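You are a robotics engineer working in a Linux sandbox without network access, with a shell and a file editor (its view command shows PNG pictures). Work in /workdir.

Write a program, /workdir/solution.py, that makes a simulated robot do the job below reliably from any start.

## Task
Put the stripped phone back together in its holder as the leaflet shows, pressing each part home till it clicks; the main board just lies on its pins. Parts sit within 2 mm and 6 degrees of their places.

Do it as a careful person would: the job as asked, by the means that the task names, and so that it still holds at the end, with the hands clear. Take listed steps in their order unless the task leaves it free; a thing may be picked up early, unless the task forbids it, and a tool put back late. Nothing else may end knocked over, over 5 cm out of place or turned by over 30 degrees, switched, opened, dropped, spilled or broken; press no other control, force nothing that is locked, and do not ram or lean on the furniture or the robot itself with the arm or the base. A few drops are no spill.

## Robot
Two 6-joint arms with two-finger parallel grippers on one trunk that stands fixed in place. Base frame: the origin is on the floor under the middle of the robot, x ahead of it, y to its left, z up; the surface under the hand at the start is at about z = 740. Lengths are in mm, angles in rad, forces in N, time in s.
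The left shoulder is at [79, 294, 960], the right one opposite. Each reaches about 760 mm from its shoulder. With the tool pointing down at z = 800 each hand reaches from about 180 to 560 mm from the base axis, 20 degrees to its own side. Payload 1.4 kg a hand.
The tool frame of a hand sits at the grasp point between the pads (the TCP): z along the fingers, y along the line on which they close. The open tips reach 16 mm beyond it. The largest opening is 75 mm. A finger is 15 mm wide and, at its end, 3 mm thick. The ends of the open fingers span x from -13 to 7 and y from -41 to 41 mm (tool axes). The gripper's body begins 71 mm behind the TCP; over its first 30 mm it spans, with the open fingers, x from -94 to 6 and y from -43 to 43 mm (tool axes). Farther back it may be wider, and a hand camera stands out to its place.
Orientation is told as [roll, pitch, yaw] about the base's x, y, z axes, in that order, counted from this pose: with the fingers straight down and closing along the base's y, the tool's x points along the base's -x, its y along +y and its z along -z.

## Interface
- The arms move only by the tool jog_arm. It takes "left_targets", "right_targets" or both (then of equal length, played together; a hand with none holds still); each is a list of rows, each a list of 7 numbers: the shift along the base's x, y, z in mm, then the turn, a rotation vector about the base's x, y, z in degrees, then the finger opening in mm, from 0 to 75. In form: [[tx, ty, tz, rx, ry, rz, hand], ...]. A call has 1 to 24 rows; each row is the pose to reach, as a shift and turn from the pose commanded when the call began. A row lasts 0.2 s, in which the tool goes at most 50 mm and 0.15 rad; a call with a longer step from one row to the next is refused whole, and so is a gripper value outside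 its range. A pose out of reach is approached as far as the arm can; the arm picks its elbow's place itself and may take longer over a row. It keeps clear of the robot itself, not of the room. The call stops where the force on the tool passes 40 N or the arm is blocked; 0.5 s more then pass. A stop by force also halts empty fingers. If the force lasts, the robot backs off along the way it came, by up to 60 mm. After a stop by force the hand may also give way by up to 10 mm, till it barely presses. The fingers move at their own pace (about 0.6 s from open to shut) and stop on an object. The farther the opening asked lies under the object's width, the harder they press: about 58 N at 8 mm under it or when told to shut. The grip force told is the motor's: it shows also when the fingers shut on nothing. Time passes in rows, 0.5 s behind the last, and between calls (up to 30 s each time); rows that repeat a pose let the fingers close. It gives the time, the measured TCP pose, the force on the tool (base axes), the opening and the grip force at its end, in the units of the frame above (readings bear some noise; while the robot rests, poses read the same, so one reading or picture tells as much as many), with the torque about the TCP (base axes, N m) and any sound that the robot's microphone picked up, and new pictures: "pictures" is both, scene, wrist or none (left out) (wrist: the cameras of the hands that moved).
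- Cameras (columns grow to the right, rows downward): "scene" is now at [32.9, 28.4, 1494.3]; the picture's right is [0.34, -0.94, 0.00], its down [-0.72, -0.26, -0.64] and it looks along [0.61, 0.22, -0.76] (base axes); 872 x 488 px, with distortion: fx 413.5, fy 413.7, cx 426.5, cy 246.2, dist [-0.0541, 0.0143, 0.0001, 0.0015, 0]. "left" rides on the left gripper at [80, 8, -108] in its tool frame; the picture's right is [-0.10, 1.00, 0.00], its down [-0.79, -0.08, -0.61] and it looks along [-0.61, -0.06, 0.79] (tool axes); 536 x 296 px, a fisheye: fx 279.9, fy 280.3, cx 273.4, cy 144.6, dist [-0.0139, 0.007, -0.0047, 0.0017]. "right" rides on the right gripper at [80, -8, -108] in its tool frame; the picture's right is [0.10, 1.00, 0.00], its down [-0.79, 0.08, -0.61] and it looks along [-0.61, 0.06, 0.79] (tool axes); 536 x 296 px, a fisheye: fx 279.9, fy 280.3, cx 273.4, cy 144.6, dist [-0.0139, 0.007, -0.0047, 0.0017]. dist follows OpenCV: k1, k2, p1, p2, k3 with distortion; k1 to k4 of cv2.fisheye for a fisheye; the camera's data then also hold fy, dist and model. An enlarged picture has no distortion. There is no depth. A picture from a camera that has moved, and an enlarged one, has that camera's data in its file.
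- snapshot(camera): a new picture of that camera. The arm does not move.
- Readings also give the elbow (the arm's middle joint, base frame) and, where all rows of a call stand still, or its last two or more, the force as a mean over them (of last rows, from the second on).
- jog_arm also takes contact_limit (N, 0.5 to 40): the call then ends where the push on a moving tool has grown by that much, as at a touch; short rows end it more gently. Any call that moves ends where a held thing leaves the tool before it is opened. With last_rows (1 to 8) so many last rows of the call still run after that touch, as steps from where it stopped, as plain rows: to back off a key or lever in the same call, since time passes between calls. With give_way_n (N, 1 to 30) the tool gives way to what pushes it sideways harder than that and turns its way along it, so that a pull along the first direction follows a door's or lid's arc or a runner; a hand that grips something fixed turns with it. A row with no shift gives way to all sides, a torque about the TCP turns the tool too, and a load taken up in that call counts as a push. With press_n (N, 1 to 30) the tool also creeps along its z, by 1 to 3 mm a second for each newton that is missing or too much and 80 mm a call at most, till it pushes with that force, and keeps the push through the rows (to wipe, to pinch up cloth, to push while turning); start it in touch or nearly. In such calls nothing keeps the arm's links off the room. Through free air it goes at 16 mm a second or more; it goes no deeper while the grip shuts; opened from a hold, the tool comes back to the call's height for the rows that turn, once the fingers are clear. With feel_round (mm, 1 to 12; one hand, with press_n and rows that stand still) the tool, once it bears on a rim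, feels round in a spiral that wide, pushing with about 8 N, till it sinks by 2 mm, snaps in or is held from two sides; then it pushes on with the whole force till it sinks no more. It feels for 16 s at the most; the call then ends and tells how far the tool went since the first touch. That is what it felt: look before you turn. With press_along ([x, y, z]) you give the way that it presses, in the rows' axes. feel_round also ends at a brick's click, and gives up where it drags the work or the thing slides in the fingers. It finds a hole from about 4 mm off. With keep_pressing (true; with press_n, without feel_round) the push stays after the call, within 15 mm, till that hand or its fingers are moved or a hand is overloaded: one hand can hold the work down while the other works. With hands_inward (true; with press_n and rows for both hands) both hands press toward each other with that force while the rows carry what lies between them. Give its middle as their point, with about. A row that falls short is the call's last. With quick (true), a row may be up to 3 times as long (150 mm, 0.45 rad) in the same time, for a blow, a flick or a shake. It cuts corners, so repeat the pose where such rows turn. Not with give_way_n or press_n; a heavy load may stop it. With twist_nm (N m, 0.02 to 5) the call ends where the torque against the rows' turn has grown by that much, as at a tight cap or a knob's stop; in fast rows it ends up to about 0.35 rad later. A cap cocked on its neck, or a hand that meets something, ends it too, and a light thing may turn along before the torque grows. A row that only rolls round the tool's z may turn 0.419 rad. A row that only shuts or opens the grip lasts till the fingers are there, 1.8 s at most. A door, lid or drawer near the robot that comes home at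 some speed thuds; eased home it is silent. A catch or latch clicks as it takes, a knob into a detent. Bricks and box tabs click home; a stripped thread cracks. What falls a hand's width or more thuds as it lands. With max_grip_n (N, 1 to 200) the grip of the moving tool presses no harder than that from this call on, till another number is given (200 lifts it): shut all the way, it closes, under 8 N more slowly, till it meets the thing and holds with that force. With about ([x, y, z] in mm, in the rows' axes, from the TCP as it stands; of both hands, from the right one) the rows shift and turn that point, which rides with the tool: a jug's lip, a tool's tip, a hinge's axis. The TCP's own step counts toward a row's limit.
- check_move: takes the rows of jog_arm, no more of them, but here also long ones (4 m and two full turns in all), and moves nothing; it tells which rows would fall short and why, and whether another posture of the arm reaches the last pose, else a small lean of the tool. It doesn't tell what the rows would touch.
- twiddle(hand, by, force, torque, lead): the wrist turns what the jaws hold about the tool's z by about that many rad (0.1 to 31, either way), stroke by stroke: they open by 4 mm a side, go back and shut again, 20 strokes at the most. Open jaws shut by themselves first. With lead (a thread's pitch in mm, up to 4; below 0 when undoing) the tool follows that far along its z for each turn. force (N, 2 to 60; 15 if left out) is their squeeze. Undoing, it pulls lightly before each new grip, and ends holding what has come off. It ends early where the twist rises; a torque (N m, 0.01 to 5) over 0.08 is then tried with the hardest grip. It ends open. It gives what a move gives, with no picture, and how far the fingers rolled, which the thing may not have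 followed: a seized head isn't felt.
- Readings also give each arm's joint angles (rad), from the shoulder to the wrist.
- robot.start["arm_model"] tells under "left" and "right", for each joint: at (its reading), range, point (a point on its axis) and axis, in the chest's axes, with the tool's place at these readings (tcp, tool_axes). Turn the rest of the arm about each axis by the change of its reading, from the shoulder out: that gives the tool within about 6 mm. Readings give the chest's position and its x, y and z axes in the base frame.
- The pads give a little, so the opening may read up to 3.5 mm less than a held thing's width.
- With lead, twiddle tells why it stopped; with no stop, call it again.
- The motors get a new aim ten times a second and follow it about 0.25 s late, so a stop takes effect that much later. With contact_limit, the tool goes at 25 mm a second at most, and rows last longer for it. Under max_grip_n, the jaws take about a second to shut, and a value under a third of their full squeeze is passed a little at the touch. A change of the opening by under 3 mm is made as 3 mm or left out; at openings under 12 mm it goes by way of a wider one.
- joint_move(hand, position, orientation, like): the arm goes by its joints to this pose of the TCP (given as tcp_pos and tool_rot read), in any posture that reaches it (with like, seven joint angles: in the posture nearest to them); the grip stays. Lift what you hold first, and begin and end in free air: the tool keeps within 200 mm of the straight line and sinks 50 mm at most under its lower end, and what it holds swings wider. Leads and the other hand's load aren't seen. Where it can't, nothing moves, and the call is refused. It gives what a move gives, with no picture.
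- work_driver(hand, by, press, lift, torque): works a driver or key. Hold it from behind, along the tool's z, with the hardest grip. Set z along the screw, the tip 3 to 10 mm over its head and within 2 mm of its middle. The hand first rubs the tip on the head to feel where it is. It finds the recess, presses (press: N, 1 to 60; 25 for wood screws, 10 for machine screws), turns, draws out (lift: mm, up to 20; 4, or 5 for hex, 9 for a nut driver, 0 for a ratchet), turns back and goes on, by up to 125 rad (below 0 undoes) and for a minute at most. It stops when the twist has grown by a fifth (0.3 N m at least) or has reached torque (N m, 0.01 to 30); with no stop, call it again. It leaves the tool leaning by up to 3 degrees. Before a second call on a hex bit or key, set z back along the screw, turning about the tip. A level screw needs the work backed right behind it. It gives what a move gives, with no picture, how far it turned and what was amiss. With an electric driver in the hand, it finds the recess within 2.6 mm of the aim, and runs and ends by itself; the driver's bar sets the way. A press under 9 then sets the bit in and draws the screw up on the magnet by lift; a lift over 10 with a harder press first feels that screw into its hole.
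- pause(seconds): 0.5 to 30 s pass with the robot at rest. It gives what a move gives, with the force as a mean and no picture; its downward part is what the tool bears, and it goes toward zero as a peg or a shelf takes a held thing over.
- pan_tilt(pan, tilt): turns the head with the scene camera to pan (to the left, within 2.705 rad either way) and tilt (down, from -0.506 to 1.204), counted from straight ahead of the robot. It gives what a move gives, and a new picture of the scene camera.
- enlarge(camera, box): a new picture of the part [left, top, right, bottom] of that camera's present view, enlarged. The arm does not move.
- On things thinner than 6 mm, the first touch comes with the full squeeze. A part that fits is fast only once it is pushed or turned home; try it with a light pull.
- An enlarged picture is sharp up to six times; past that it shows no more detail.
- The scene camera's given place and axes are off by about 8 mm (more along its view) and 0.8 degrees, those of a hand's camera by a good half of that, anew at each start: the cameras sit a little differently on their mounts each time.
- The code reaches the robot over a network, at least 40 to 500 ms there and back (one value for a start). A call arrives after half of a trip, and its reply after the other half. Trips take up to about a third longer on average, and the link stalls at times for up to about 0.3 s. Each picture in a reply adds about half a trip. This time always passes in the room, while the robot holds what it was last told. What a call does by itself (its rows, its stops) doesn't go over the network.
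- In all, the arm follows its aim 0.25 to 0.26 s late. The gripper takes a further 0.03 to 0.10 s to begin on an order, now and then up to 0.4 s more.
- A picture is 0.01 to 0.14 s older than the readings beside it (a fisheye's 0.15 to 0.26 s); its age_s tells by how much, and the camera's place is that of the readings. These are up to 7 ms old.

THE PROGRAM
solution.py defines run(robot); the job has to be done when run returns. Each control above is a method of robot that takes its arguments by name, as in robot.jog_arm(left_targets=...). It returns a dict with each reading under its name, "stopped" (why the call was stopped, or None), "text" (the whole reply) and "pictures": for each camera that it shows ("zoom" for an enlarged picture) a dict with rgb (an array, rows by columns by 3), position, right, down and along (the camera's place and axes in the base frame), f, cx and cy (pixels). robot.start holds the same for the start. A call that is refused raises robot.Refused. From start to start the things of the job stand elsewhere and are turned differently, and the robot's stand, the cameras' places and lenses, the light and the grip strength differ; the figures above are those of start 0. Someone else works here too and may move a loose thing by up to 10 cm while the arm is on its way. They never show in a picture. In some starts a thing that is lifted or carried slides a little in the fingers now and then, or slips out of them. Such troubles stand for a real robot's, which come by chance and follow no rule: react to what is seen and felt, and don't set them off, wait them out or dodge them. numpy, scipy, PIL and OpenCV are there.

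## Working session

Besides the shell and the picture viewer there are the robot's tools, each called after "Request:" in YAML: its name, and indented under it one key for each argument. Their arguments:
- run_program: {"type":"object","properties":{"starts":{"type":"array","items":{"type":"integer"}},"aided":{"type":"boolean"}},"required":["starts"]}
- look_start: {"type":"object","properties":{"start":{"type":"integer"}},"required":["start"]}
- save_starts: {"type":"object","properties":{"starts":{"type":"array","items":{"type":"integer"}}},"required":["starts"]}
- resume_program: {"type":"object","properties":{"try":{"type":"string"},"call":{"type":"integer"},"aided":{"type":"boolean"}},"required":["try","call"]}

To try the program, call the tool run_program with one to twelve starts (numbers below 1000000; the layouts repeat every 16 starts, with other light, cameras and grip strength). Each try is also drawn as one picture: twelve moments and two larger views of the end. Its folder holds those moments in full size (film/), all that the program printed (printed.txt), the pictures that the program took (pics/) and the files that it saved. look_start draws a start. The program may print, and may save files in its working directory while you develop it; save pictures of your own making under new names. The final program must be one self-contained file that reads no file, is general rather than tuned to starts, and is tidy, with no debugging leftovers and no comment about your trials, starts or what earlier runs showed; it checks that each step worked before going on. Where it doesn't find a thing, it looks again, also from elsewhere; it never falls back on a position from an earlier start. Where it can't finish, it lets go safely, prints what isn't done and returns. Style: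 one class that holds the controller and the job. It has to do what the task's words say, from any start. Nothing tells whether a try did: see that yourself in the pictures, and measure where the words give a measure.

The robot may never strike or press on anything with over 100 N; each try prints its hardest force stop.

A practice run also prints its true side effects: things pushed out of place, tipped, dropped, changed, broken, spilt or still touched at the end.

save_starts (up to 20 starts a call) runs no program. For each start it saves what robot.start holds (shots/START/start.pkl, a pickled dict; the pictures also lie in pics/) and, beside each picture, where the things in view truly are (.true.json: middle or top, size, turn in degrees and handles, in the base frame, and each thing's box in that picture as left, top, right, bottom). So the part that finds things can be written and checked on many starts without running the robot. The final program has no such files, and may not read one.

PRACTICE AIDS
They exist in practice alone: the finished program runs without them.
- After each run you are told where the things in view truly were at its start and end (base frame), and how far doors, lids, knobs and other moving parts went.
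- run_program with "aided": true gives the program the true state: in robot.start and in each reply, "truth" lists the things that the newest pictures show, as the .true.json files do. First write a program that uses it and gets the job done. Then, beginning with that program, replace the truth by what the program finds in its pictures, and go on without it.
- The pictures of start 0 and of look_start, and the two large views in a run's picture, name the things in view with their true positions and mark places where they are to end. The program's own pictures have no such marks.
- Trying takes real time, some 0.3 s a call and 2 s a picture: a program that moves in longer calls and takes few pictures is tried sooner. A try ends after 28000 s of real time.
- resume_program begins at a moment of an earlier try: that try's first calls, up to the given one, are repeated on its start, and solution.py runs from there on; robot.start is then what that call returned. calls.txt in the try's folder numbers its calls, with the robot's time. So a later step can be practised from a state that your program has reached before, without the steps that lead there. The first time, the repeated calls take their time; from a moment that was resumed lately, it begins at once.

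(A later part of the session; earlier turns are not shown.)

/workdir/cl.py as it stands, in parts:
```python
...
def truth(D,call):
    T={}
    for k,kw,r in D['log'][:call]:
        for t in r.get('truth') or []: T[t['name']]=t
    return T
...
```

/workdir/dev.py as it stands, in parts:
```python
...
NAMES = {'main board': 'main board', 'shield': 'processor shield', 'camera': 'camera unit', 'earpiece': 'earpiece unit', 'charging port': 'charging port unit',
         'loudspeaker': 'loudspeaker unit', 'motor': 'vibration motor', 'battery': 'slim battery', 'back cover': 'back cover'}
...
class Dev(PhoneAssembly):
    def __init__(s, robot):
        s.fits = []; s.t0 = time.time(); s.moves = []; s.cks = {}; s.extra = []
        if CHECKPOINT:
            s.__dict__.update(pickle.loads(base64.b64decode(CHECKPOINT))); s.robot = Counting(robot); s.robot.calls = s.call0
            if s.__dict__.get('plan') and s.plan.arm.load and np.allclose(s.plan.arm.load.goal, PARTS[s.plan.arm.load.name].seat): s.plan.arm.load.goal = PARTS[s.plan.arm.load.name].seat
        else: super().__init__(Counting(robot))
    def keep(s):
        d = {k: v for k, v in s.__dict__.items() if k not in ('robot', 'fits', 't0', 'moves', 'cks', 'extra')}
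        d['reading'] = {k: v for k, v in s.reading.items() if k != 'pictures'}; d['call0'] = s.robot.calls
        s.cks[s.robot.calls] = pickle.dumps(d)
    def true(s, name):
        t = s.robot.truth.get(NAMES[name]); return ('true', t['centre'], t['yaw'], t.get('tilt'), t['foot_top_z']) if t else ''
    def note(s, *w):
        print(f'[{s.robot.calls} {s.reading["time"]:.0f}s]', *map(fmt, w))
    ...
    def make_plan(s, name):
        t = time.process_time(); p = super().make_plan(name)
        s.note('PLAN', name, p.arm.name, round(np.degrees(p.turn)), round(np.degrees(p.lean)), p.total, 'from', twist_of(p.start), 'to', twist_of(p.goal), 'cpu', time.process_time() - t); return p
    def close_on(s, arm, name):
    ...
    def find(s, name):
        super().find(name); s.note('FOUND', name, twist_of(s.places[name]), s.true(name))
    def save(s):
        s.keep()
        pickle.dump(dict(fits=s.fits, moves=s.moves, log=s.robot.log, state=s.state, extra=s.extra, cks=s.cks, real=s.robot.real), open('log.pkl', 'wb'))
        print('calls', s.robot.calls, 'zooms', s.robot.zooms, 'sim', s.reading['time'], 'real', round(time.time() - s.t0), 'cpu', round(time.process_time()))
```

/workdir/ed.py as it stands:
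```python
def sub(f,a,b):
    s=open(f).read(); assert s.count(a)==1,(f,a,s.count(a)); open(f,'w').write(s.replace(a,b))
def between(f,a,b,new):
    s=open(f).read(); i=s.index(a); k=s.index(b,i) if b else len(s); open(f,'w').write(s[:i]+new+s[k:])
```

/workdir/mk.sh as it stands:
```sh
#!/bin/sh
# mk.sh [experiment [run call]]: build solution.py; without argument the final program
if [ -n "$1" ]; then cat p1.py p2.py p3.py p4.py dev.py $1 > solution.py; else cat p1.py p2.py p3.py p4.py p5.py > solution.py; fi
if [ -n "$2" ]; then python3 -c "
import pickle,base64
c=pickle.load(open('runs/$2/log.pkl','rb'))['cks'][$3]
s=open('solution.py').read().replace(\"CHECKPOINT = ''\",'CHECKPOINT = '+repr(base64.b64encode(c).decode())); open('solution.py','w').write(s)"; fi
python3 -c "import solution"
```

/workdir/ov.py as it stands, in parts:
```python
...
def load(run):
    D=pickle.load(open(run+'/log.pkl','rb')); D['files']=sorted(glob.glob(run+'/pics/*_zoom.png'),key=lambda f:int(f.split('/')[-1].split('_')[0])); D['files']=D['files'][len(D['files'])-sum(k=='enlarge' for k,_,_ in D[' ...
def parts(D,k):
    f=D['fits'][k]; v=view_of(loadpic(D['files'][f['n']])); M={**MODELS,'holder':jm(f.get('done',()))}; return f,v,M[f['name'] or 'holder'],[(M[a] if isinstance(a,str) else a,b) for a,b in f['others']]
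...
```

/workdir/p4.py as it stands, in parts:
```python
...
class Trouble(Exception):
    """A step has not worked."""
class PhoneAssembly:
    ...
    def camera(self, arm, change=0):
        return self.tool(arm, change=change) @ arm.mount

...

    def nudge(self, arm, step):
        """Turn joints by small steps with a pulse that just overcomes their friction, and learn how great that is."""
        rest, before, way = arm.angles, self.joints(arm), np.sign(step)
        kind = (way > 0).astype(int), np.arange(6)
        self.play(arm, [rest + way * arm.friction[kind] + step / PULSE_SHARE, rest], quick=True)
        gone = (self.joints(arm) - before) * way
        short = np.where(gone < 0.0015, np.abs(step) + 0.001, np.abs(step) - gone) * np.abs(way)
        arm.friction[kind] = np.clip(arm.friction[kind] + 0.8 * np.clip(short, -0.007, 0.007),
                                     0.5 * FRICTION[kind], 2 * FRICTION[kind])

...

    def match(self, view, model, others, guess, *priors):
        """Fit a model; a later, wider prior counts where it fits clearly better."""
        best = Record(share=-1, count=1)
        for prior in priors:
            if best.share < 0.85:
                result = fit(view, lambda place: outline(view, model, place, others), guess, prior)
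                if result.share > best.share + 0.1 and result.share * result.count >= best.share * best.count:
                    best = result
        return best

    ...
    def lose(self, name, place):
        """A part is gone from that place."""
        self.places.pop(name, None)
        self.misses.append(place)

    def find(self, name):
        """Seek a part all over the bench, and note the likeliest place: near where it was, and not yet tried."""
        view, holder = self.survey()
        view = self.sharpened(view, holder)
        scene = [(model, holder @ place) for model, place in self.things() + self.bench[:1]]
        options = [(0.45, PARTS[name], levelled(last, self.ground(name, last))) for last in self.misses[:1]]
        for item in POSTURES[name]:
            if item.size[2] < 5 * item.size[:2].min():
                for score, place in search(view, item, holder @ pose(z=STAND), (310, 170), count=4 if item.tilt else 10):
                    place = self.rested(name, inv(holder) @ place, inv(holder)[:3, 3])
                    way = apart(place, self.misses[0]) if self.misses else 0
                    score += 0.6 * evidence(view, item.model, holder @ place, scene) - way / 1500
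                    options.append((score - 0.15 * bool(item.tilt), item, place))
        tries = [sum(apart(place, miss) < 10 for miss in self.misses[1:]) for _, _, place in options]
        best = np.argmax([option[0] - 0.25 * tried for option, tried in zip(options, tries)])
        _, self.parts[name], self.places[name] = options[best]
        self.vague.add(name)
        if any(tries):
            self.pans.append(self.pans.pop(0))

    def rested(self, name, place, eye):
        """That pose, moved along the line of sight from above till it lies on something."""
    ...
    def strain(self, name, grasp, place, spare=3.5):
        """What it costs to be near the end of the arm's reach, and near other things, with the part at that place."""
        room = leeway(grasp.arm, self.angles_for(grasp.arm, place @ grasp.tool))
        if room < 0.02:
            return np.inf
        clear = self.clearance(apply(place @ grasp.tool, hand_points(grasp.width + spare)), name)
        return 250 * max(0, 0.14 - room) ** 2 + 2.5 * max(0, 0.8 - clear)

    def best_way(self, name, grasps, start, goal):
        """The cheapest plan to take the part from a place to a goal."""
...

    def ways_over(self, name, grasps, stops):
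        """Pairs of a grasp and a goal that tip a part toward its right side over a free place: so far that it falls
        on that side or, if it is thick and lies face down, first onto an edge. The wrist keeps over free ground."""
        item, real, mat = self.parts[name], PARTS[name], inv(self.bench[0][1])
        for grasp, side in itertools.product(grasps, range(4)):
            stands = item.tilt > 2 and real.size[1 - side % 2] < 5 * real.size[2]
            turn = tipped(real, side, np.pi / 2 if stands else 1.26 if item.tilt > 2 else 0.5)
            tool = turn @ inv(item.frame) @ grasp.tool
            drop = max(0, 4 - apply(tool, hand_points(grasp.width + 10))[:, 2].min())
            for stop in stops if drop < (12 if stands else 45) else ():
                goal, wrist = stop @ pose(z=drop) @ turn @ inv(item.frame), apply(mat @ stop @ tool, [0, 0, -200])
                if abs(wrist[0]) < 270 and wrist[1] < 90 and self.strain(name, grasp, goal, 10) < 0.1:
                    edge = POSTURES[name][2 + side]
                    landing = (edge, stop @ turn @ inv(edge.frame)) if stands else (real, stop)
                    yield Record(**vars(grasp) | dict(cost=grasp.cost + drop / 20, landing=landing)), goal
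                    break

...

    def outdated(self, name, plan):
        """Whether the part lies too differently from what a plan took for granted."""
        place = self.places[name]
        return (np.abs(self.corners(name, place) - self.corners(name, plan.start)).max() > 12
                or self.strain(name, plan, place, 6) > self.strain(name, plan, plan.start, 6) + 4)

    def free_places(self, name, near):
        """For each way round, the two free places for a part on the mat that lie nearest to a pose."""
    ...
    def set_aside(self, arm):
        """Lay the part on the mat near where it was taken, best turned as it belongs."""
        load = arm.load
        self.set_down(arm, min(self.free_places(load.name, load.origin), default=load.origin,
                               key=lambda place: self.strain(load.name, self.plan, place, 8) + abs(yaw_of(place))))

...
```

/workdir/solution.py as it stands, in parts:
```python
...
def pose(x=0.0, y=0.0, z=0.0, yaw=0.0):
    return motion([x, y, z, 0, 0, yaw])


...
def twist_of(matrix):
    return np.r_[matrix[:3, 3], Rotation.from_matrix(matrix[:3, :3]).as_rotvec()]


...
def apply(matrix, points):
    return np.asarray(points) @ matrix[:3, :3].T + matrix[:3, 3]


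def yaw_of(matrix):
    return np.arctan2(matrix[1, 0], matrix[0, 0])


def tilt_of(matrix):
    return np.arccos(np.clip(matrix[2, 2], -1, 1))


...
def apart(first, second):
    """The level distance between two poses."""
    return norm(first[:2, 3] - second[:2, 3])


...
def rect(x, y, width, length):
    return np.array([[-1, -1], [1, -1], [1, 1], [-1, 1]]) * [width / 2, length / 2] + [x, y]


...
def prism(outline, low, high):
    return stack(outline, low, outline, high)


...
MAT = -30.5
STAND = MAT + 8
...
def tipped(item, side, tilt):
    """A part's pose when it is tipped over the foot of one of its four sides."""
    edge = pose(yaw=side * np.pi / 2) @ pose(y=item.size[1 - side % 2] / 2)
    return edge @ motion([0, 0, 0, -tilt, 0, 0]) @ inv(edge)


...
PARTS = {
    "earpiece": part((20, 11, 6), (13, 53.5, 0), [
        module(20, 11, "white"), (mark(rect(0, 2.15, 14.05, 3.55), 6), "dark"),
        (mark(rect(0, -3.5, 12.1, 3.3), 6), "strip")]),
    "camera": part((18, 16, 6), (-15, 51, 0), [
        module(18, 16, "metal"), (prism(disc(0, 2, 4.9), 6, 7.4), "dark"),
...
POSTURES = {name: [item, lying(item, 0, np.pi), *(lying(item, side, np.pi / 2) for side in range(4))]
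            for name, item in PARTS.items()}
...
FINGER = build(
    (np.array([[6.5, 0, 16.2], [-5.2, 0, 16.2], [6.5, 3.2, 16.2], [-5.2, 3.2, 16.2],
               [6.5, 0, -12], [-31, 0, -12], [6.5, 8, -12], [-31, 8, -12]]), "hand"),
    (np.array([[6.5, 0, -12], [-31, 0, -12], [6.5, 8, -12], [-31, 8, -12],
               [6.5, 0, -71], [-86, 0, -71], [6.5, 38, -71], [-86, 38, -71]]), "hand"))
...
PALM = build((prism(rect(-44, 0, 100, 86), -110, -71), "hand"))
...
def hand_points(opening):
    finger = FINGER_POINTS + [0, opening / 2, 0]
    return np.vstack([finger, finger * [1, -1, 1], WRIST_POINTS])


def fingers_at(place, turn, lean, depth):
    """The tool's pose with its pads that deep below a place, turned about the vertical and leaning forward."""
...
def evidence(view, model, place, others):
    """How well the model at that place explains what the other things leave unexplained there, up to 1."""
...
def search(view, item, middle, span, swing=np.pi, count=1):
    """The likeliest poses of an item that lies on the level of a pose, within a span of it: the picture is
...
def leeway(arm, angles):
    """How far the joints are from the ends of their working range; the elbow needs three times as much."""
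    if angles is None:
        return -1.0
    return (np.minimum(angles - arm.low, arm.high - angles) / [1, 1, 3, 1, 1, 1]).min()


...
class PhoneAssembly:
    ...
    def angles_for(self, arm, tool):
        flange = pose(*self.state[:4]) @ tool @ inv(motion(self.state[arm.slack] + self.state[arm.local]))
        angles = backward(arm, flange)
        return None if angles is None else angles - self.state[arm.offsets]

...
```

```bash
cd /workdir; cat > e13.py <<'E'
from ed import *
f='p4.py'
between(f,'    def ways_over(','    def outdated(','''    def ways_over(self, name, grasps, near):
        """Single grasps, each with a goal, that tip a part toward its right side over a free place: so far that it
        falls on that side or, if it is thick and lies face down, first onto an edge. The wrist stays over the mat
        or before it."""
        item, real, mat = self.parts[name], PARTS[name], inv(self.bench[0][1])
        stops = list(self.free_places(name, near))
        for grasp, side in itertools.product(grasps, range(4)):
            stands = item.tilt > 2 and real.size[1 - side % 2] < 5 * real.size[2]
            turn = tipped(real, side, np.pi / 2 if stands else 1.26 if item.tilt > 2 else 0.5)
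            tool = turn @ inv(item.frame) @ grasp.tool
            drop = max(0, 4 - apply(tool, hand_points(grasp.width + 10))[:, 2].min())
            for stop in stops if drop < (12 if stands else 45) else ():
                goal, wrist = stop @ pose(z=drop) @ turn @ inv(item.frame), apply(mat @ stop @ tool, [0, 0, -200])
                if abs(wrist[0]) < 270 and wrist[1] < 90 and self.strain(name, grasp, goal, 10) < 0.1:
                    edge = POSTURES[name][2 + side]
                    landing = (edge, stop @ turn @ inv(edge.frame)) if stands else (real, stop)
                    yield [Record(**vars(grasp) | dict(cost=grasp.cost + drop / 20, landing=landing))], goal
                    break

    def make_plan(self, name):
        """How to take a part to its seat or turn it over, or else to a free place on the mat where it lies better."""
        item, start, grasps = self.parts[name], self.places[name], self.grasps(name)
        ways = list(self.ways_over(name, grasps, start)) if item.tilt else [(grasps, item.seat)]

        def onward(place):
            return min((self.best_way(name, some, place, goal) for some, goal in ways),
                       key=lambda plan: plan.total, default=Record(total=np.inf))

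        direct = onward(start)
        if direct.total < (3 if item.tilt else 1.6):
            return direct
        taking = [grasp for grasp in grasps if self.strain(name, grasp, start, 6) < 4]
        ways = [([grasp for grasp in some if self.strain(name, grasp, goal @ pose(z=item.mouth / 2)) < 4], goal)
                for some, goal in ways]
        options = [(direct.total, direct)]
        for stop in self.free_places(name, start):
            first = self.best_way(name, taking, start, stop)
            if first.total < np.inf:
                second = min(onward(stop).total, 6 + 3 * abs(yaw_of(stop)))
                options.append((0.5 + max(first.total, 0) + max(second, 0) + abs(yaw_of(stop)) / 4, first))
        total, plan = min(options, key=lambda option: option[0])
        if total == np.inf:
            self.lose(name, start)
            raise Trouble("it is out of reach")
        return plan

''')
sub(f,'''        for item in POSTURES[name]:
            if item.size[2] < 5 * item.size[:2].min():
                for score, place in search(view, item, holder @ pose(z=STAND), (310, 170), count=4 if item.tilt else 10):
                    place = self.rested(name, inv(holder) @ place, inv(holder)[:3, 3])
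                    way = apart(place, self.misses[0]) if self.misses else 0
                    score += 0.6 * evidence(view, item.model, holder @ place, scene) - way / 1500
                    options.append((score - 0.15 * bool(item.tilt), item, place))
''','''        for item in (item for item in POSTURES[name] if item.size[2] < 5 * item.size[:2].min()):
            for score, place in search(view, item, holder @ pose(z=STAND), (310, 170), count=4 if item.tilt else 10):
                place = self.rested(name, inv(holder) @ place, inv(holder)[:3, 3])
                way = apart(place, self.misses[0]) if self.misses else 0
                score += 0.6 * evidence(view, item.model, holder @ place, scene) - way / 1500
                options.append((score - 0.15 * bool(item.tilt), item, place))
''')
f='dev.py'
between(f,'    def match(','    def nudge(','''    def match(s, view, model, others, guess, *priors):
        r = super().match(view, model, others, guess, *priors); prior = r.prior
        keys = {id(s.phone): 'holder', id(FINGER): 'finger', id(PALM): 'palm', **{id(p.model): n + ('/%d' % k if k else '') for n, ps in POSTURES.items() for k, p in enumerate(ps)}}
        name = None if model is s.phone else keys.get(id(model), '?')
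        if s.__dict__.get('quiet'): return r
        s.fits.append(dict(n=s.robot.zooms - 1, call=s.robot.calls, name=name, done=tuple(s.done), others=[(keys.get(id(m), m), p) for m, p in others], guess=guess, prior=prior, place=r.place, share=r.share))
        s.note(f'    fit#{len(s.fits) - 1}', (name or 'H') + ('' if prior is priors[0] else ' WIDE'), r.share, r.count, twist_of(inv(guess) @ r.place), 'sd', np.sqrt(np.diag(r.spread))[:3])
        return r
    def index(s, name, item=None):
        return [id(p) for p in POSTURES[name]].index(id(item or s.parts[name]))
    def snap(s, kind, name, arm=None):
        s.keep(); s.extra.append(dict(kind=kind, name=name, n=s.robot.zooms - 1, call=s.robot.calls, arm=arm and arm.name, state=s.cks.pop(s.robot.calls), truth=s.robot.truth.get(NAMES[name])))
    def likeliest(s, arm, view, name, item):
        if not item.tilt: s.snap('spot', name, arm)
        s.quiet = True; t = time.process_time()
        try: r = super().likeliest(arm, view, name, item)
        finally: s.quiet = False
        p = s.camera(arm) @ r.place
        s.note('    posture', s.index(name, item), 'worth', r.worth, 'share', r.share, r.count, twist_of(p), 'cpu', time.process_time() - t); return r
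    def spot(s, arm, name):
        p = super().spot(arm, name); s.note('SPOTTED', name, s.index(name), twist_of(p), 'tilt', round(np.degrees(tilt_of(p))), s.true(name)); return p
''')
sub(f,'''p.total, 'from',''','''p.total, 'posture', s.index(name), 'LANDS %d' % s.index(name, p.landing[0]) if p.landing else '', 'from',''')
sub(f,'''        super().find(name); s.note('FOUND', name, twist_of''','''        t = time.process_time(); super().find(name); s.snap('find', name); s.note('FOUND', name, s.index(name), 'cpu', time.process_time() - t, twist_of''')
sub(f,'''            if s.__dict__.get('plan') and s.plan.arm.load and np''','''            s.relink()
            if s.__dict__.get('plan') and s.plan.arm.load and np''')
sub(f,'''    def keep(s):
        d = {k: v for k, v in s.__dict__.items() if k not in ('robot', 'fits', 't0', 'moves', 'cks', 'extra')}
''','''    def relink(s):
        s.parts = {n: POSTURES[n][s.__dict__.get('parts', {}).get(n, 0)] for n in PARTS}
    def keep(s):
        d = {k: v for k, v in s.__dict__.items() if k not in ('robot', 'fits', 't0', 'moves', 'cks', 'extra')}
        d['parts'] = {n: s.index(n) for n in PARTS}
''')
E
python3 e13.py
cat > x8.py <<'E'


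class X(Dev):
    """Turns each part face down on purpose, then lets the job recover it."""
    def __init__(s, robot):
        s.wreck = {n: 3 for n in PARTS}
        super().__init__(robot)
    def make_plan(s, name):
        item, start = s.parts[name], s.places[name]
        if item.tilt > 2: s.wreck[name] = 0
        if not s.wreck[name]: return super().make_plan(name)
        t = time.process_time()
        real, mat, stops, ways = PARTS[name], inv(s.bench[0][1]), list(s.free_places(name, start)), []
        s.parts[name] = Record(**vars(item) | dict(tilt=item.tilt or (3 if real.size[:2].min() > 4.8 * real.size[2] else 1)))
        grasps = s.grasps(name); s.parts[name] = item
        grasps = [g for g in grasps if s.strain(name, g, start, 6) < 1]
        for grasp, side in itertools.product(grasps, range(4)):
            stands = not item.tilt and real.size[1 - side % 2] < 5 * real.size[2]
            turn = tipped(real, side, np.pi / 2 if stands else 2.6 if item.tilt else 1.88)
            turn = pose(z=-apply(turn, prism(rect(0, 0, *real.size[:2]), 0, real.size[2]))[:, 2].min()) @ turn
            if not stands: turn = pose(*-0.6 * apply(tipped(real, side, np.pi), [0, 0, 0])[:2]) @ turn
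            tool = turn @ inv(item.frame) @ grasp.tool
            drop = max(0, 4 - apply(tool, hand_points(grasp.width + 10))[:, 2].min())
            for stop in stops if drop < (25 if stands else 60) else ():
                goal, wrist = stop @ pose(z=drop) @ turn @ inv(item.frame), apply(mat @ stop @ tool, [0, 0, -200])
                if abs(wrist[0]) < 270 and wrist[1] < 90 and s.strain(name, grasp, goal, 10) < 0.1:
                    edge = POSTURES[name][2 + side]
                    landing = (edge, stop @ turn @ inv(edge.frame)) if stands else (POSTURES[name][1], stop)
                    ways.append(([Record(**vars(grasp) | dict(cost=grasp.cost + drop / 20, landing=landing, drop=drop))], goal))
                    break
        p = min((s.best_way(name, g, start, goal) for g, goal in ways), key=lambda p: p.total, default=None)
        if p is None or p.total > 6:
            s.note('NO WRECK', name); s.wreck[name] = 0; return super().make_plan(name)
        s.note('WRECK', name, p.arm.name, round(np.degrees(p.turn)), round(np.degrees(p.lean)), p.total, 'drop', p.drop, 'to', twist_of(p.goal), 'cpu', time.process_time() - t)
        return p
    def set_down(s, arm, place, landing=None):
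        name = arm.load.name
        if landing and s.wreck[name]: s.wreck[name] -= 1
        super().set_down(arm, place, landing)
        s.robot.snapshot(camera='scene'); s.note('LAID', s.true(name))
    def assemble(s, name):
        try: super().assemble(name)
        except Trouble as e:
            s.note('GAVE UP', name)
            for arm in s.arms:
                if arm.load: s.set_aside(arm)


def run(robot):
    import sys
    out = sys.stdout; sys.stdout = open('notes.txt', 'w')
    job = X(robot)
    try: job.run()
    except Exception: traceback.print_exc(file=sys.stdout)
    finally:
        job.save(); sys.stdout.close(); sys.stdout = out
        print(*open('notes.txt').read().splitlines()[-2:], sep='\n')
E
./mk.sh x8.py; cat > pt.py <<'E'
# planner test offline from a checkpoint
import pickle,time,sys,numpy as np
import solution as S
from solution import *
L=pickle.load(open('runs/039_start96/log.pkl','rb'))
ks=sorted(L['cks']); print(ks[:8])
j=S.X.__new__(S.X); j.__dict__.update(pickle.loads(L['cks'][ks[3]])); j.relink(); j.robot=Record(calls=0); j.wreck={n:3 for n in PARTS}
print(j.done,list(j.places))
for name in PARTS:
    j.wreck[name]=3; j.make_plan(name); j.wreck[name]=0
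    keep=j.places[name]
    for k in (1,2,3):
        if k>1 and name in('main board','battery'): continue
        j.parts[name]=POSTURES[name][k]
        for yaw in (0,0.8):
            j.places[name]=pose(150*np.sign(keep[0,3]),-30 if keep[0,3]>0 else -10,MAT,yaw) if name!='back cover' else pose(-170,30,MAT,yaw)
            try: j.make_plan(name)
            except Trouble as e: print(name,k,e)
    j.parts[name]=PARTS[name]; j.places.pop(name)
E
time python3 pt.py 2>&1 | cut -c1-200
```

```text
[0, 2, 8, 20, 34, 46, 66, 75]
[] ['back cover', 'charging port', 'earpiece', 'loudspeaker', 'main board', 'motor', 'battery', 'camera', 'shield']
[0 44s] NO WRECK earpiece
[0 44s] PLAN earpiece right 0 34 0.80 posture 0  from [104.6 69.0 -22.5 -0.0 0.0 15.0] to [13.0 53.5 0.0 0.0 0.0 0.0] cpu 1.24
[0 44s] PLAN earpiece right 90 -42 0.39 posture 1 LANDS 5 from [150.0 -30.0 -30.5 0.0 0.0 180.0] to [152.3 -29.7 -19.2 104.1 37.9 -104.1] cpu 1.43
[0 44s] PLAN earpiece right 270 -6 -0.11 posture 1  from [150.0 -30.0 -30.5 0.0 0.0 45.8] to [140.0 -40.0 -30.5 0.0 0.0 0.0] cpu 13.78
[0 44s] PLAN earpiece right 90 -14 0.09 posture 2 LANDS 0 from [150.0 -30.0 -30.5 0.0 0.0 0.0] to [140.0 -33.1 -20.2 61.4 0.0 0.0] cpu 18.07
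[0 44s] PLAN earpiece right 270 -6 0.27 posture 2 LANDS 0 from [150.0 -30.0 -30.5 0.0 0.0 45.8] to [140.0 -33.1 -20.2 61.4 0.0 0.0] cpu 17.32
[0 44s] PLAN earpiece right 90 -14 -0.28 posture 3 LANDS 0 from [150.0 -30.0 -30.5 0.0 0.0 0.0] to [148.8 -32.6 -27.6 73.1 26.6 -123.3] cpu 13.27
[0 44s] PLAN earpiece right 0 -2 0.22 posture 3 LANDS 0 from [150.0 -30.0 -30.5 0.0 0.0 45.8] to [138.0 -28.7 -24.5 42.5 50.7 -71.7] cpu 13.45
[0 44s] NO WRECK camera
[0 44s] PLAN camera left 0 42 0.98 posture 0  from [-105.4 65.5 -22.5 -0.0 -0.0 -15.0] to [-15.0 51.0 0.0 0.0 0.0 0.0] cpu 1.37
[0 44s] PLAN camera left 270 6 0.16 posture 1  from [-150.0 -10.0 -30.5 0.0 0.0 0.0] to [-140.0 -20.0 -30.5 0.0 0.0 40.0] cpu 15.25
[0 44s] PLAN camera left 0 42 1.70 posture 1  from [-150.0 -10.0 -30.5 0.0 0.0 45.8] to [-140.0 -20.0 -30.5 0.0 0.0 40.0] cpu 11.19
[0 44s] PLAN camera left 90 -14 -0.03 posture 2 LANDS 0 from [-150.0 -10.0 -30.5 0.0 0.0 0.0] to [-136.8 -11.1 -22.6 60.7 -10.7 -18.0] cpu 11.43
[0 44s] PLAN camera left 270 10 0.51 posture 2 LANDS 0 from [-150.0 -10.0 -30.5 0.0 0.0 45.8] to [-136.8 -11.1 -22.6 60.7 -10.7 -18.0] cpu 10.94
[0 44s] PLAN camera left 90 -14 -0.23 posture 3 LANDS 0 from [-150.0 -10.0 -30.5 0.0 0.0 0.0] to [-132.0 -33.3 -26.6 73.1 26.6 -123.3] cpu 10.44
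[0 44s] PLAN camera left 0 6 0.38 posture 3 LANDS 0 from [-150.0 -10.0 -30.5 0.0 0.0 45.8] to [-134.8 -11.0 -23.6 63.2 36.5 -106.5] cpu 10.22
[0 44s] NO WRECK charging port
[0 44s] PLAN charging port right 90 14 0.34 posture 0  from [107.7 9.3 -22.5 -0.0 -0.0 -67.5] to [0.0 -52.0 0.0 0.0 0.0 0.0] cpu 0.63
[0 44s] PLAN charging port right 90 -42 0.59 posture 1 LANDS 5 from [150.0 -30.0 -30.5 0.0 0.0 180.0] to [150.9 -30.9 -17.2 104.1 37.9 -104.1] cpu 1.69
[0 44s] PLAN charging port right 270 -6 -0.11 posture 1  from [150.0 -30.0 -30.5 0.0 0.0 45.8] to [140.0 -40.0 -30.5 0.0 0.0 0.0] cpu 9.89
[0 44s] PLAN charging port right 90 -14 -0.01 posture 2 LANDS 0 from [150.0 -30.0 -30.5 0.0 0.0 0.0] to [140.0 -31.1 -22.1 61.4 0.0 0.0] cpu 17.80
[0 44s] PLAN charging port right 270 -6 0.18 posture 2 LANDS 0 from [150.0 -30.0 -30.5 0.0 0.0 45.8] to [140.0 -31.1 -22.1 61.4 0.0 0.0] cpu 17.09
[0 44s] PLAN charging port right 90 -14 -0.18 posture 3 LANDS 0 from [150.0 -30.0 -30.5 0.0 0.0 0.0] to [147.2 -33.9 -25.6 73.1 26.6 -123.3] cpu 12.23
[0 44s] PLAN charging port right 0 -2 0.30 posture 3 LANDS 0 from [150.0 -30.0 -30.5 0.0 0.0 45.8] to [138.4 -30.7 -22.6 42.5 50.7 -71.7] cpu 12.68
[0 44s] WRECK motor left 75 -42 0.99 drop 13.33 to [-86.0 -60.0 -11.2 127.3 -0.0 -127.3] cpu 8.81
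[0 44s] PLAN motor left 255 6 0.16 posture 1  from [-150.0 -10.0 -30.5 0.0 0.0 0.0] to [-140.0 -20.0 -30.5 0.0 0.0 40.0] cpu 44.83
[0 44s] PLAN motor left 210 -6 -0.10 posture 1  from [-150.0 -10.0 -30.5 0.0 0.0 45.8] to [-140.0 -20.0 -30.5 0.0 0.0 40.0] cpu 44.88
[0 44s] PLAN motor left 90 -14 0.07 posture 2 LANDS 0 from [-150.0 -10.0 -30.5 0.0 0.0 0.0] to [-137.4 -13.0 -20.7 60.7 -10.7 -18.0] cpu 10.86
[0 44s] PLAN motor left 270 14 0.70 posture 2 LANDS 0 from [-150.0 -10.0 -30.5 0.0 0.0 45.8] to [-137.4 -13.0 -20.7 60.7 -10.7 -18.0] cpu 10.77
[0 44s] PLAN motor left 90 -14 -0.09 posture 3 LANDS 0 from [-150.0 -10.0 -30.5 0.0 0.0 0.0] to [-134.3 -15.2 -23.7 73.1 26.6 -123.3] cpu 9.57
[0 44s] PLAN motor left 0 10 0.61 posture 3 LANDS 0 from [-150.0 -10.0 -30.5 0.0 0.0 45.8] to [-136.3 -13.5 -20.7 63.2 36.5 -106.5] cpu 9.04
[0 44s] WRECK loudspeaker right 270 -42 0.74 drop 8.29 to [78.8 -66.9 -15.2 61.9 -73.7 61.9] cpu 2.16
[0 44s] PLAN loudspeaker right 90 -42 0.69 posture 1 LANDS 5 from [150.0 -30.0 -30.5 0.0 0.0 180.0] to [150.1 -31.6 -16.2 104.1 37.9 -104.1] cpu 1.34
[0 44s] PLAN loudspeaker right 270 -42 1.59 posture 1 LANDS 3 from [150.0 -30.0 -30.5 -0.0 -0.0 -134.2] to [150.1 -31.6 -16.2 31.3 -86.0 31.3] cpu 1.38
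[0 44s] PLAN loudspeaker right 90 -14 -0.05 posture 2 LANDS 0 from [150.0 -30.0 -30.5 0.0 0.0 0.0] to [140.0 -30.1 -23.1 61.4 0.0 0.0] cpu 15.70
[0 44s] PLAN loudspeaker right 270 -6 0.13 posture 2 LANDS 0 from [150.0 -30.0 -30.5 0.0 0.0 45.8] to [140.0 -30.1 -23.1 61.4 0.0 0.0] cpu 17.46
[0 44s] PLAN loudspeaker right 90 -14 -0.13 posture 3 LANDS 0 from [150.0 -30.0 -30.5 0.0 0.0 0.0] to [146.5 -34.6 -24.7 73.1 26.6 -123.3] cpu 13.31
[0 44s] PLAN loudspeaker right 0 -2 0.34 posture 3 LANDS 0 from [150.0 -30.0 -30.5 0.0 0.0 45.8] to [138.5 -31.7 -21.7 42.5 50.7 -71.7] cpu 12.76
[0 44s] WRECK main board left 90 -42 1.26 drop 16.99 to [-140.4 -82.5 9.8 90.6 76.0 -66.1] cpu 2.62
[0 44s] PLAN main board left 90 2 0.40 posture 1  from [-150.0 -10.0 -30.5 0.0 0.0 0.0] to [-140.0 -80.0 -30.5 -0.0 -0.0 -140.0] cpu 7.91
[0 44s] PLAN main board left 0 -2 2.72 posture 1  from [-150.0 -10.0 -30.5 0.0 0.0 45.8] to [-140.0 -80.0 -30.5 0.0 0.0 40.0] cpu 8.20
[0 44s] NO WRECK shield
[0 44s] PLAN shield left 0 38 0.89 posture 0  from [-104.4 6.0 -22.5 -0.0 0.0 30.0] to [0.0 28.0 4.0 0.0 0.0 0.0] cpu 1.39
[0 44s] PLAN shield left 90 2 1.42 posture 1  from [-150.0 -10.0 -30.5 0.0 0.0 0.0] to [-200.0 -40.0 -30.5 0.0 0.0 0.0] cpu 13.71
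[0 44s] PLAN shield left 0 -38 2.11 posture 1 LANDS 2 from [-150.0 -10.0 -30.5 -0.0 -0.0 -134.2] to [-131.6 -30.0 -11.1 86.0 -31.3 -31.3] cpu 2.20
[0 44s] PLAN shield left 90 -14 -0.08 posture 2 LANDS 0 from [-150.0 -10.0 -30.5 0.0 0.0 0.0] to [-136.6 -30.6 -24.4 60.7 -10.7 -18.0] cpu 11.48
[0 44s] PLAN shield left 270 10 0.47 posture 2 LANDS 0 from [-150.0 -10.0 -30.5 0.0 0.0 45.8] to [-136.6 -30.6 -24.4 60.7 -10.7 -18.0] cpu 11.01
[0 44s] PLAN shield left 90 -14 -0.29 posture 3 LANDS 0 from [-150.0 -10.0 -30.5 0.0 0.0 0.0] to [-85.0 -14.5 -28.7 82.7 14.6 -139.5] cpu 9.69
[0 44s] PLAN shield left 0 6 0.17 posture 3 LANDS 0 from [-150.0 -10.0 -30.5 0.0 0.0 45.8] to [-132.0 -6.2 -28.7 63.2 36.5 -106.5] cpu 9.13
[0 44s] WRECK battery right 270 -42 1.46 drop 22.59 to [218.2 -21.5 15.2 37.4 -102.7 27.3] cpu 3.50
[0 44s] PLAN battery right 90 -38 1.78 posture 1 LANDS 0 from [150.0 -30.0 -30.5 0.0 0.0 180.0] to [176.8 -25.9 23.4 121.5 44.2 -88.6] cpu 5.66
[0 44s] PLAN battery right 270 -34 2.41 posture 1 LANDS 0 from [150.0 -30.0 -30.5 -0.0 -0.0 -134.2] to [176.8 -25.9 32.1 37.4 -102.8 27.3] cpu 5.71
[0 44s] NO WRECK back cover
[0 44s] PLAN back cover left 0 30 0.71 posture 0  from [-190.0 47.5 -30.5 -0.0 -0.0 -0.0] to [0.0 0.0 0.0 0.0 0.0 0.0] cpu 0.55
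[0 44s] PLAN back cover left 0 38 0.89 posture 1 LANDS 0 from [-170.0 30.0 -30.5 0.0 0.0 0.0] to [-246.7 47.0 33.5 -61.6 106.7 -77.8] cpu 6.26
[0 44s] PLAN back cover left 0 38 0.89 posture 1 LANDS 0 from [-170.0 30.0 -30.5 0.0 0.0 45.8] to [-246.7 47.0 33.5 -61.6 106.7 -77.8] cpu 6.19
[0 44s] PLAN back cover left 90 -38 0.36 posture 2 LANDS 0 from [-170.0 30.0 -30.5 0.0 0.0 0.0] to [-202.7 102.4 -26.1 60.7 10.7 18.0] cpu 10.70
[0 44s] PLAN back cover left 270 22 0.55 posture 2 LANDS 0 from [-170.0 30.0 -30.5 0.0 0.0 45.8] to [-180.0 86.4 -26.1 61.4 0.0 0.0] cpu 10.39
[0 44s] PLAN back cover left 0 18 0.43 posture 3 LANDS 0 from [-170.0 30.0 -30.5 0.0 0.0 0.0] to [-205.5 50.9 -26.1 42.5 50.7 -71.7] cpu 6.83
[0 44s] PLAN back cover left 0 26 0.61 posture 3 LANDS 0 from [-170.0 30.0 -30.5 0.0 0.0 45.8] to [-205.5 50.9 -26.1 42.5 50.7 -71.7] cpu 6.82
real	9m36.059s
user	9m10.753s
sys	0m23.746s
```

```bash
cd /workdir; cat > pt2.py <<'E'
import pickle,time,sys,numpy as np
import solution as S
from solution import *
L=pickle.load(open('runs/039_start96/log.pkl','rb'))
ks=sorted(L['cks'])
j=S.X.__new__(S.X); j.__dict__.update(pickle.loads(L['cks'][ks[3]])); j.relink(); j.robot=Record(calls=0); j.wreck={n:0 for n in PARTS}
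print([a.calibrated for a in j.arms], j.state[:4])
# reach map: headings and leans feasible at mat places
for arm in j.arms[1:]:
  for x,y in ((150,60),(150,0),(150,-60),(220,-60),(90,-90),(-100,-60)):
    print(arm.name,x,y)
    for lean in (-66,-50,-42,42,50,66):
        print(f'{lean:4d}',' '.join(f'{leeway(arm,j.angles_for(arm,fingers_at((x,y,MAT+10),np.radians(h),np.radians(lean),3))):5.2f}'.replace('-1.00','    .') for h in range(-140,181,20)))
print('    ',' '.join(f'{h:5d}' for h in range(-140,181,20)))
import cProfile,pstats
name='earpiece'; j.parts[name]=POSTURES[name][1]; j.places[name]=pose(150,-30,MAT,0.8)
pr=cProfile.Profile(); pr.enable()
W=list(j.ways_over(name,j.grasps(name),j.places[name])); pr.disable()
for (g,),goal in W: print(g.arm.name,round(np.degrees(g.turn)),round(np.degrees(g.lean)),round(g.cost,2),twist_of(goal)[:3],j.strain(name,g,j.places[name],6))
pstats.Stats(pr).sort_stats('cumtime').print_stats(12)
E
time python3 pt2.py 2>&1 | cut -c1-200
```

```text
[True, False] [543.13 -23.99 776.34  -1.57]
right 150 60
 -66 -0.90 -0.54  0.13     .     .     .     .     .     .     .     .     .     .     . -0.39 -0.82 -1.07
 -50 -0.76 -0.34  0.17     .     .     .     .     .     .     .     .     .     .     . -0.20 -0.65     .
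 -42 -0.70 -0.28     .     .     .     .     .     .     .     .     .     .     .     . -0.15 -0.59 -0.97
  42     .     .     .     .  0.05  0.26  0.35  0.39  0.40  0.37  0.29  0.14     .     .     .     .     .
  50     .     .     .     .  0.07  0.30  0.40  0.40  0.39  0.42  0.34  0.17     .     .     .     .     .
  66     .     .     .     .  0.07  0.37  0.37  0.32  0.32  0.35  0.41  0.21     .     .     .     .     .
right 150 0
 -66 -0.90 -0.53  0.15     .     .     .     .     .     .     .     .     .     .  0.20 -0.28 -0.77 -1.04
 -50 -0.76 -0.33  0.20     .     .     .     .     .     .     .     .     .     .  0.24 -0.11 -0.59 -0.96
 -42 -0.71 -0.28  0.20     .     .     .     .     .     .     .     .     .     .  0.25 -0.07 -0.53 -0.93
  42     .     .     . -0.04  0.27  0.39  0.39  0.35  0.34  0.37  0.42  0.33  0.17     .     .     .     .
  50     .     .     .     .  0.27  0.42  0.34  0.30  0.29  0.32  0.38  0.35  0.14     .     .     .     .
  66     .     .     .     .  0.25  0.38  0.28  0.23  0.22  0.26  0.33  0.28     .     .     .     .     .
right 150 -60
 -66 -0.91 -0.52  0.18  0.15     .     .     .     .     .     .     .     .     .  0.29 -0.12 -0.69 -1.01
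 -50 -0.77 -0.33  0.21  0.28     .     .     .     .     .     .     .     . -0.02  0.35  0.01 -0.50 -0.91
 -42 -0.73 -0.28  0.21  0.31 -0.13     .     .     .     .     .     .     .  0.13  0.37  0.03 -0.45 -0.88
  42     .     . -0.39 -0.02  0.39  0.36  0.29  0.25  0.25  0.27  0.31  0.39  0.26 -0.17 -0.51     .     .
  50     .     .     . -0.14  0.36  0.34  0.26  0.21  0.20  0.22  0.28  0.38  0.17 -0.28     .     .     .
  66     .     .     . -0.46  0.14  0.30  0.20  0.15  0.14  0.17  0.23  0.28 -0.12     .     .     .     .
right 220 -60
 -66 -0.75 -0.23  0.27 -0.23     .     .     .     .     .     .     .     .  0.03  0.26 -0.40 -0.85 -1.12
 -50 -0.57 -0.07  0.41  0.18     .     .     .     .     .     .     .     .  0.28  0.33 -0.22 -0.69 -1.07
 -42 -0.52 -0.04  0.42  0.26     .     .     .     .     .     .     . -0.13  0.31  0.31 -0.17 -0.64 -1.06
  42     . -0.57 -0.24  0.17  0.39  0.30  0.25  0.23  0.23  0.26  0.32  0.41  0.05 -0.34 -0.64     .     .
  50     .     . -0.36  0.06  0.38  0.27  0.21  0.18  0.19  0.22  0.30  0.41 -0.06 -0.45     .     .     .
  66     .     .     . -0.25  0.27  0.23  0.16  0.11  0.13  0.17  0.26  0.27 -0.39     .     .     .     .
right 90 -90
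 -66 -1.03 -0.72 -0.16  0.28     .     .     .     .     .     .     .     .     .  0.10  0.26 -0.48 -0.88
 -50 -0.94 -0.53 -0.02  0.38  0.07     .     .     .     .     .     .     .     .  0.28  0.26 -0.28 -0.74
 -42 -0.90 -0.48  0.00  0.39  0.20     .     .     .     .     .     .     . -0.12  0.31  0.25 -0.24 -0.69
  42     .     . -0.53 -0.20  0.22  0.39  0.31  0.26  0.24  0.24  0.28  0.34  0.41  0.01 -0.37     .     .
  50     .     .     . -0.32  0.12  0.38  0.28  0.22  0.19  0.20  0.24  0.32  0.39 -0.11 -0.48     .     .
  66     .     .     .     . -0.18  0.27  0.23  0.16  0.13  0.14  0.19  0.28  0.19 -0.43     .     .     .
right -100 -60
 -66 -1.22 -1.01 -0.72 -0.21     .     .     .     .     .     .     .     .     .     .     . -0.11 -0.67
 -50 -1.22 -0.91 -0.53 -0.05     .     .     .     .     .     .     .     .     .     .     .  0.02 -0.47
 -42 -1.23 -0.87 -0.47 -0.02     .     .     .     .     .     .     .     .     .     .     .  0.05 -0.41
  42     .     .     .     .     .     .  0.17  0.30  0.36  0.38  0.37  0.31  0.19     .     .     .     .
  50     .     .     .     .     .     .  0.21  0.35  0.42  0.41  0.42  0.37  0.24     .     .     .     .
  66     .     .     .     .     .     .  0.27  0.42  0.35  0.33  0.35  0.41  0.31     .     .     .     .
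      -140  -120  -100   -80   -60   -40   -20     0    20    40    60    80   100   120   140   160   180
left 90 -38 0.65 [152.26 -29.71 -12.19] inf
left 270 -38 0.65 [152.26 -29.71 -12.19] inf
right 90 -38 0.65 [152.26 -29.71 -12.19] 8.563966500546469
right 270 -38 0.65 [152.26 -29.71 -12.19] inf
left 0 -42 0.82 [149.97 -34.24 -15.21] inf
left 90 -42 0.39 [152.26 -29.71 -19.21] inf
left 180 -42 0.82 [149.97 -34.25 -15.21] inf
left 270 -42 0.39 [152.26 -29.71 -19.21] inf
right 0 -42 0.82 [149.97 -34.24 -15.21] inf
right 90 -42 0.39 [152.26 -29.71 -19.21] 4.170616384330126
right 180 -42 0.82 [140.   -28.49 -15.21] inf
right 270 -42 0.39 [152.26 -29.71 -19.21] inf
         1977426 function calls in 2.303 seconds

   Ordered by: cumulative time
   List reduced from 162 to 12 due to restriction <12>

   ncalls  tottime  percall  cumtime  percall filename:lineno(function)
       13    0.009    0.001    2.283    0.176 /workdir/solution.py:1356(ways_over)
      184    0.002    0.000    2.129    0.012 /workdir/solution.py:1332(strain)
      184    0.003    0.000    1.966    0.011 /workdir/solution.py:788(angles_for)
      184    0.082    0.000    1.956    0.011 /workdir/solution.py:619(backward)
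     4690    0.281    0.000    1.007    0.000 /workdir/solution.py:602(forward)
     4690    0.022    0.000    0.737    0.000 /workdir/solution.py:615(shift_and_turn)
     4690    0.142    0.000    0.593    0.000 /workdir/solution.py:31(twist_of)
    32070    0.076    0.000    0.372    0.000 /workdir/solution.py:23(motion)
     4682    0.002    0.000    0.219    0.000 {built-in method builtins.min}
    32070    0.207    0.000    0.207    0.000 {Rodrigues}


real	0m7.163s
user	0m7.003s
sys	0m0.168s
```

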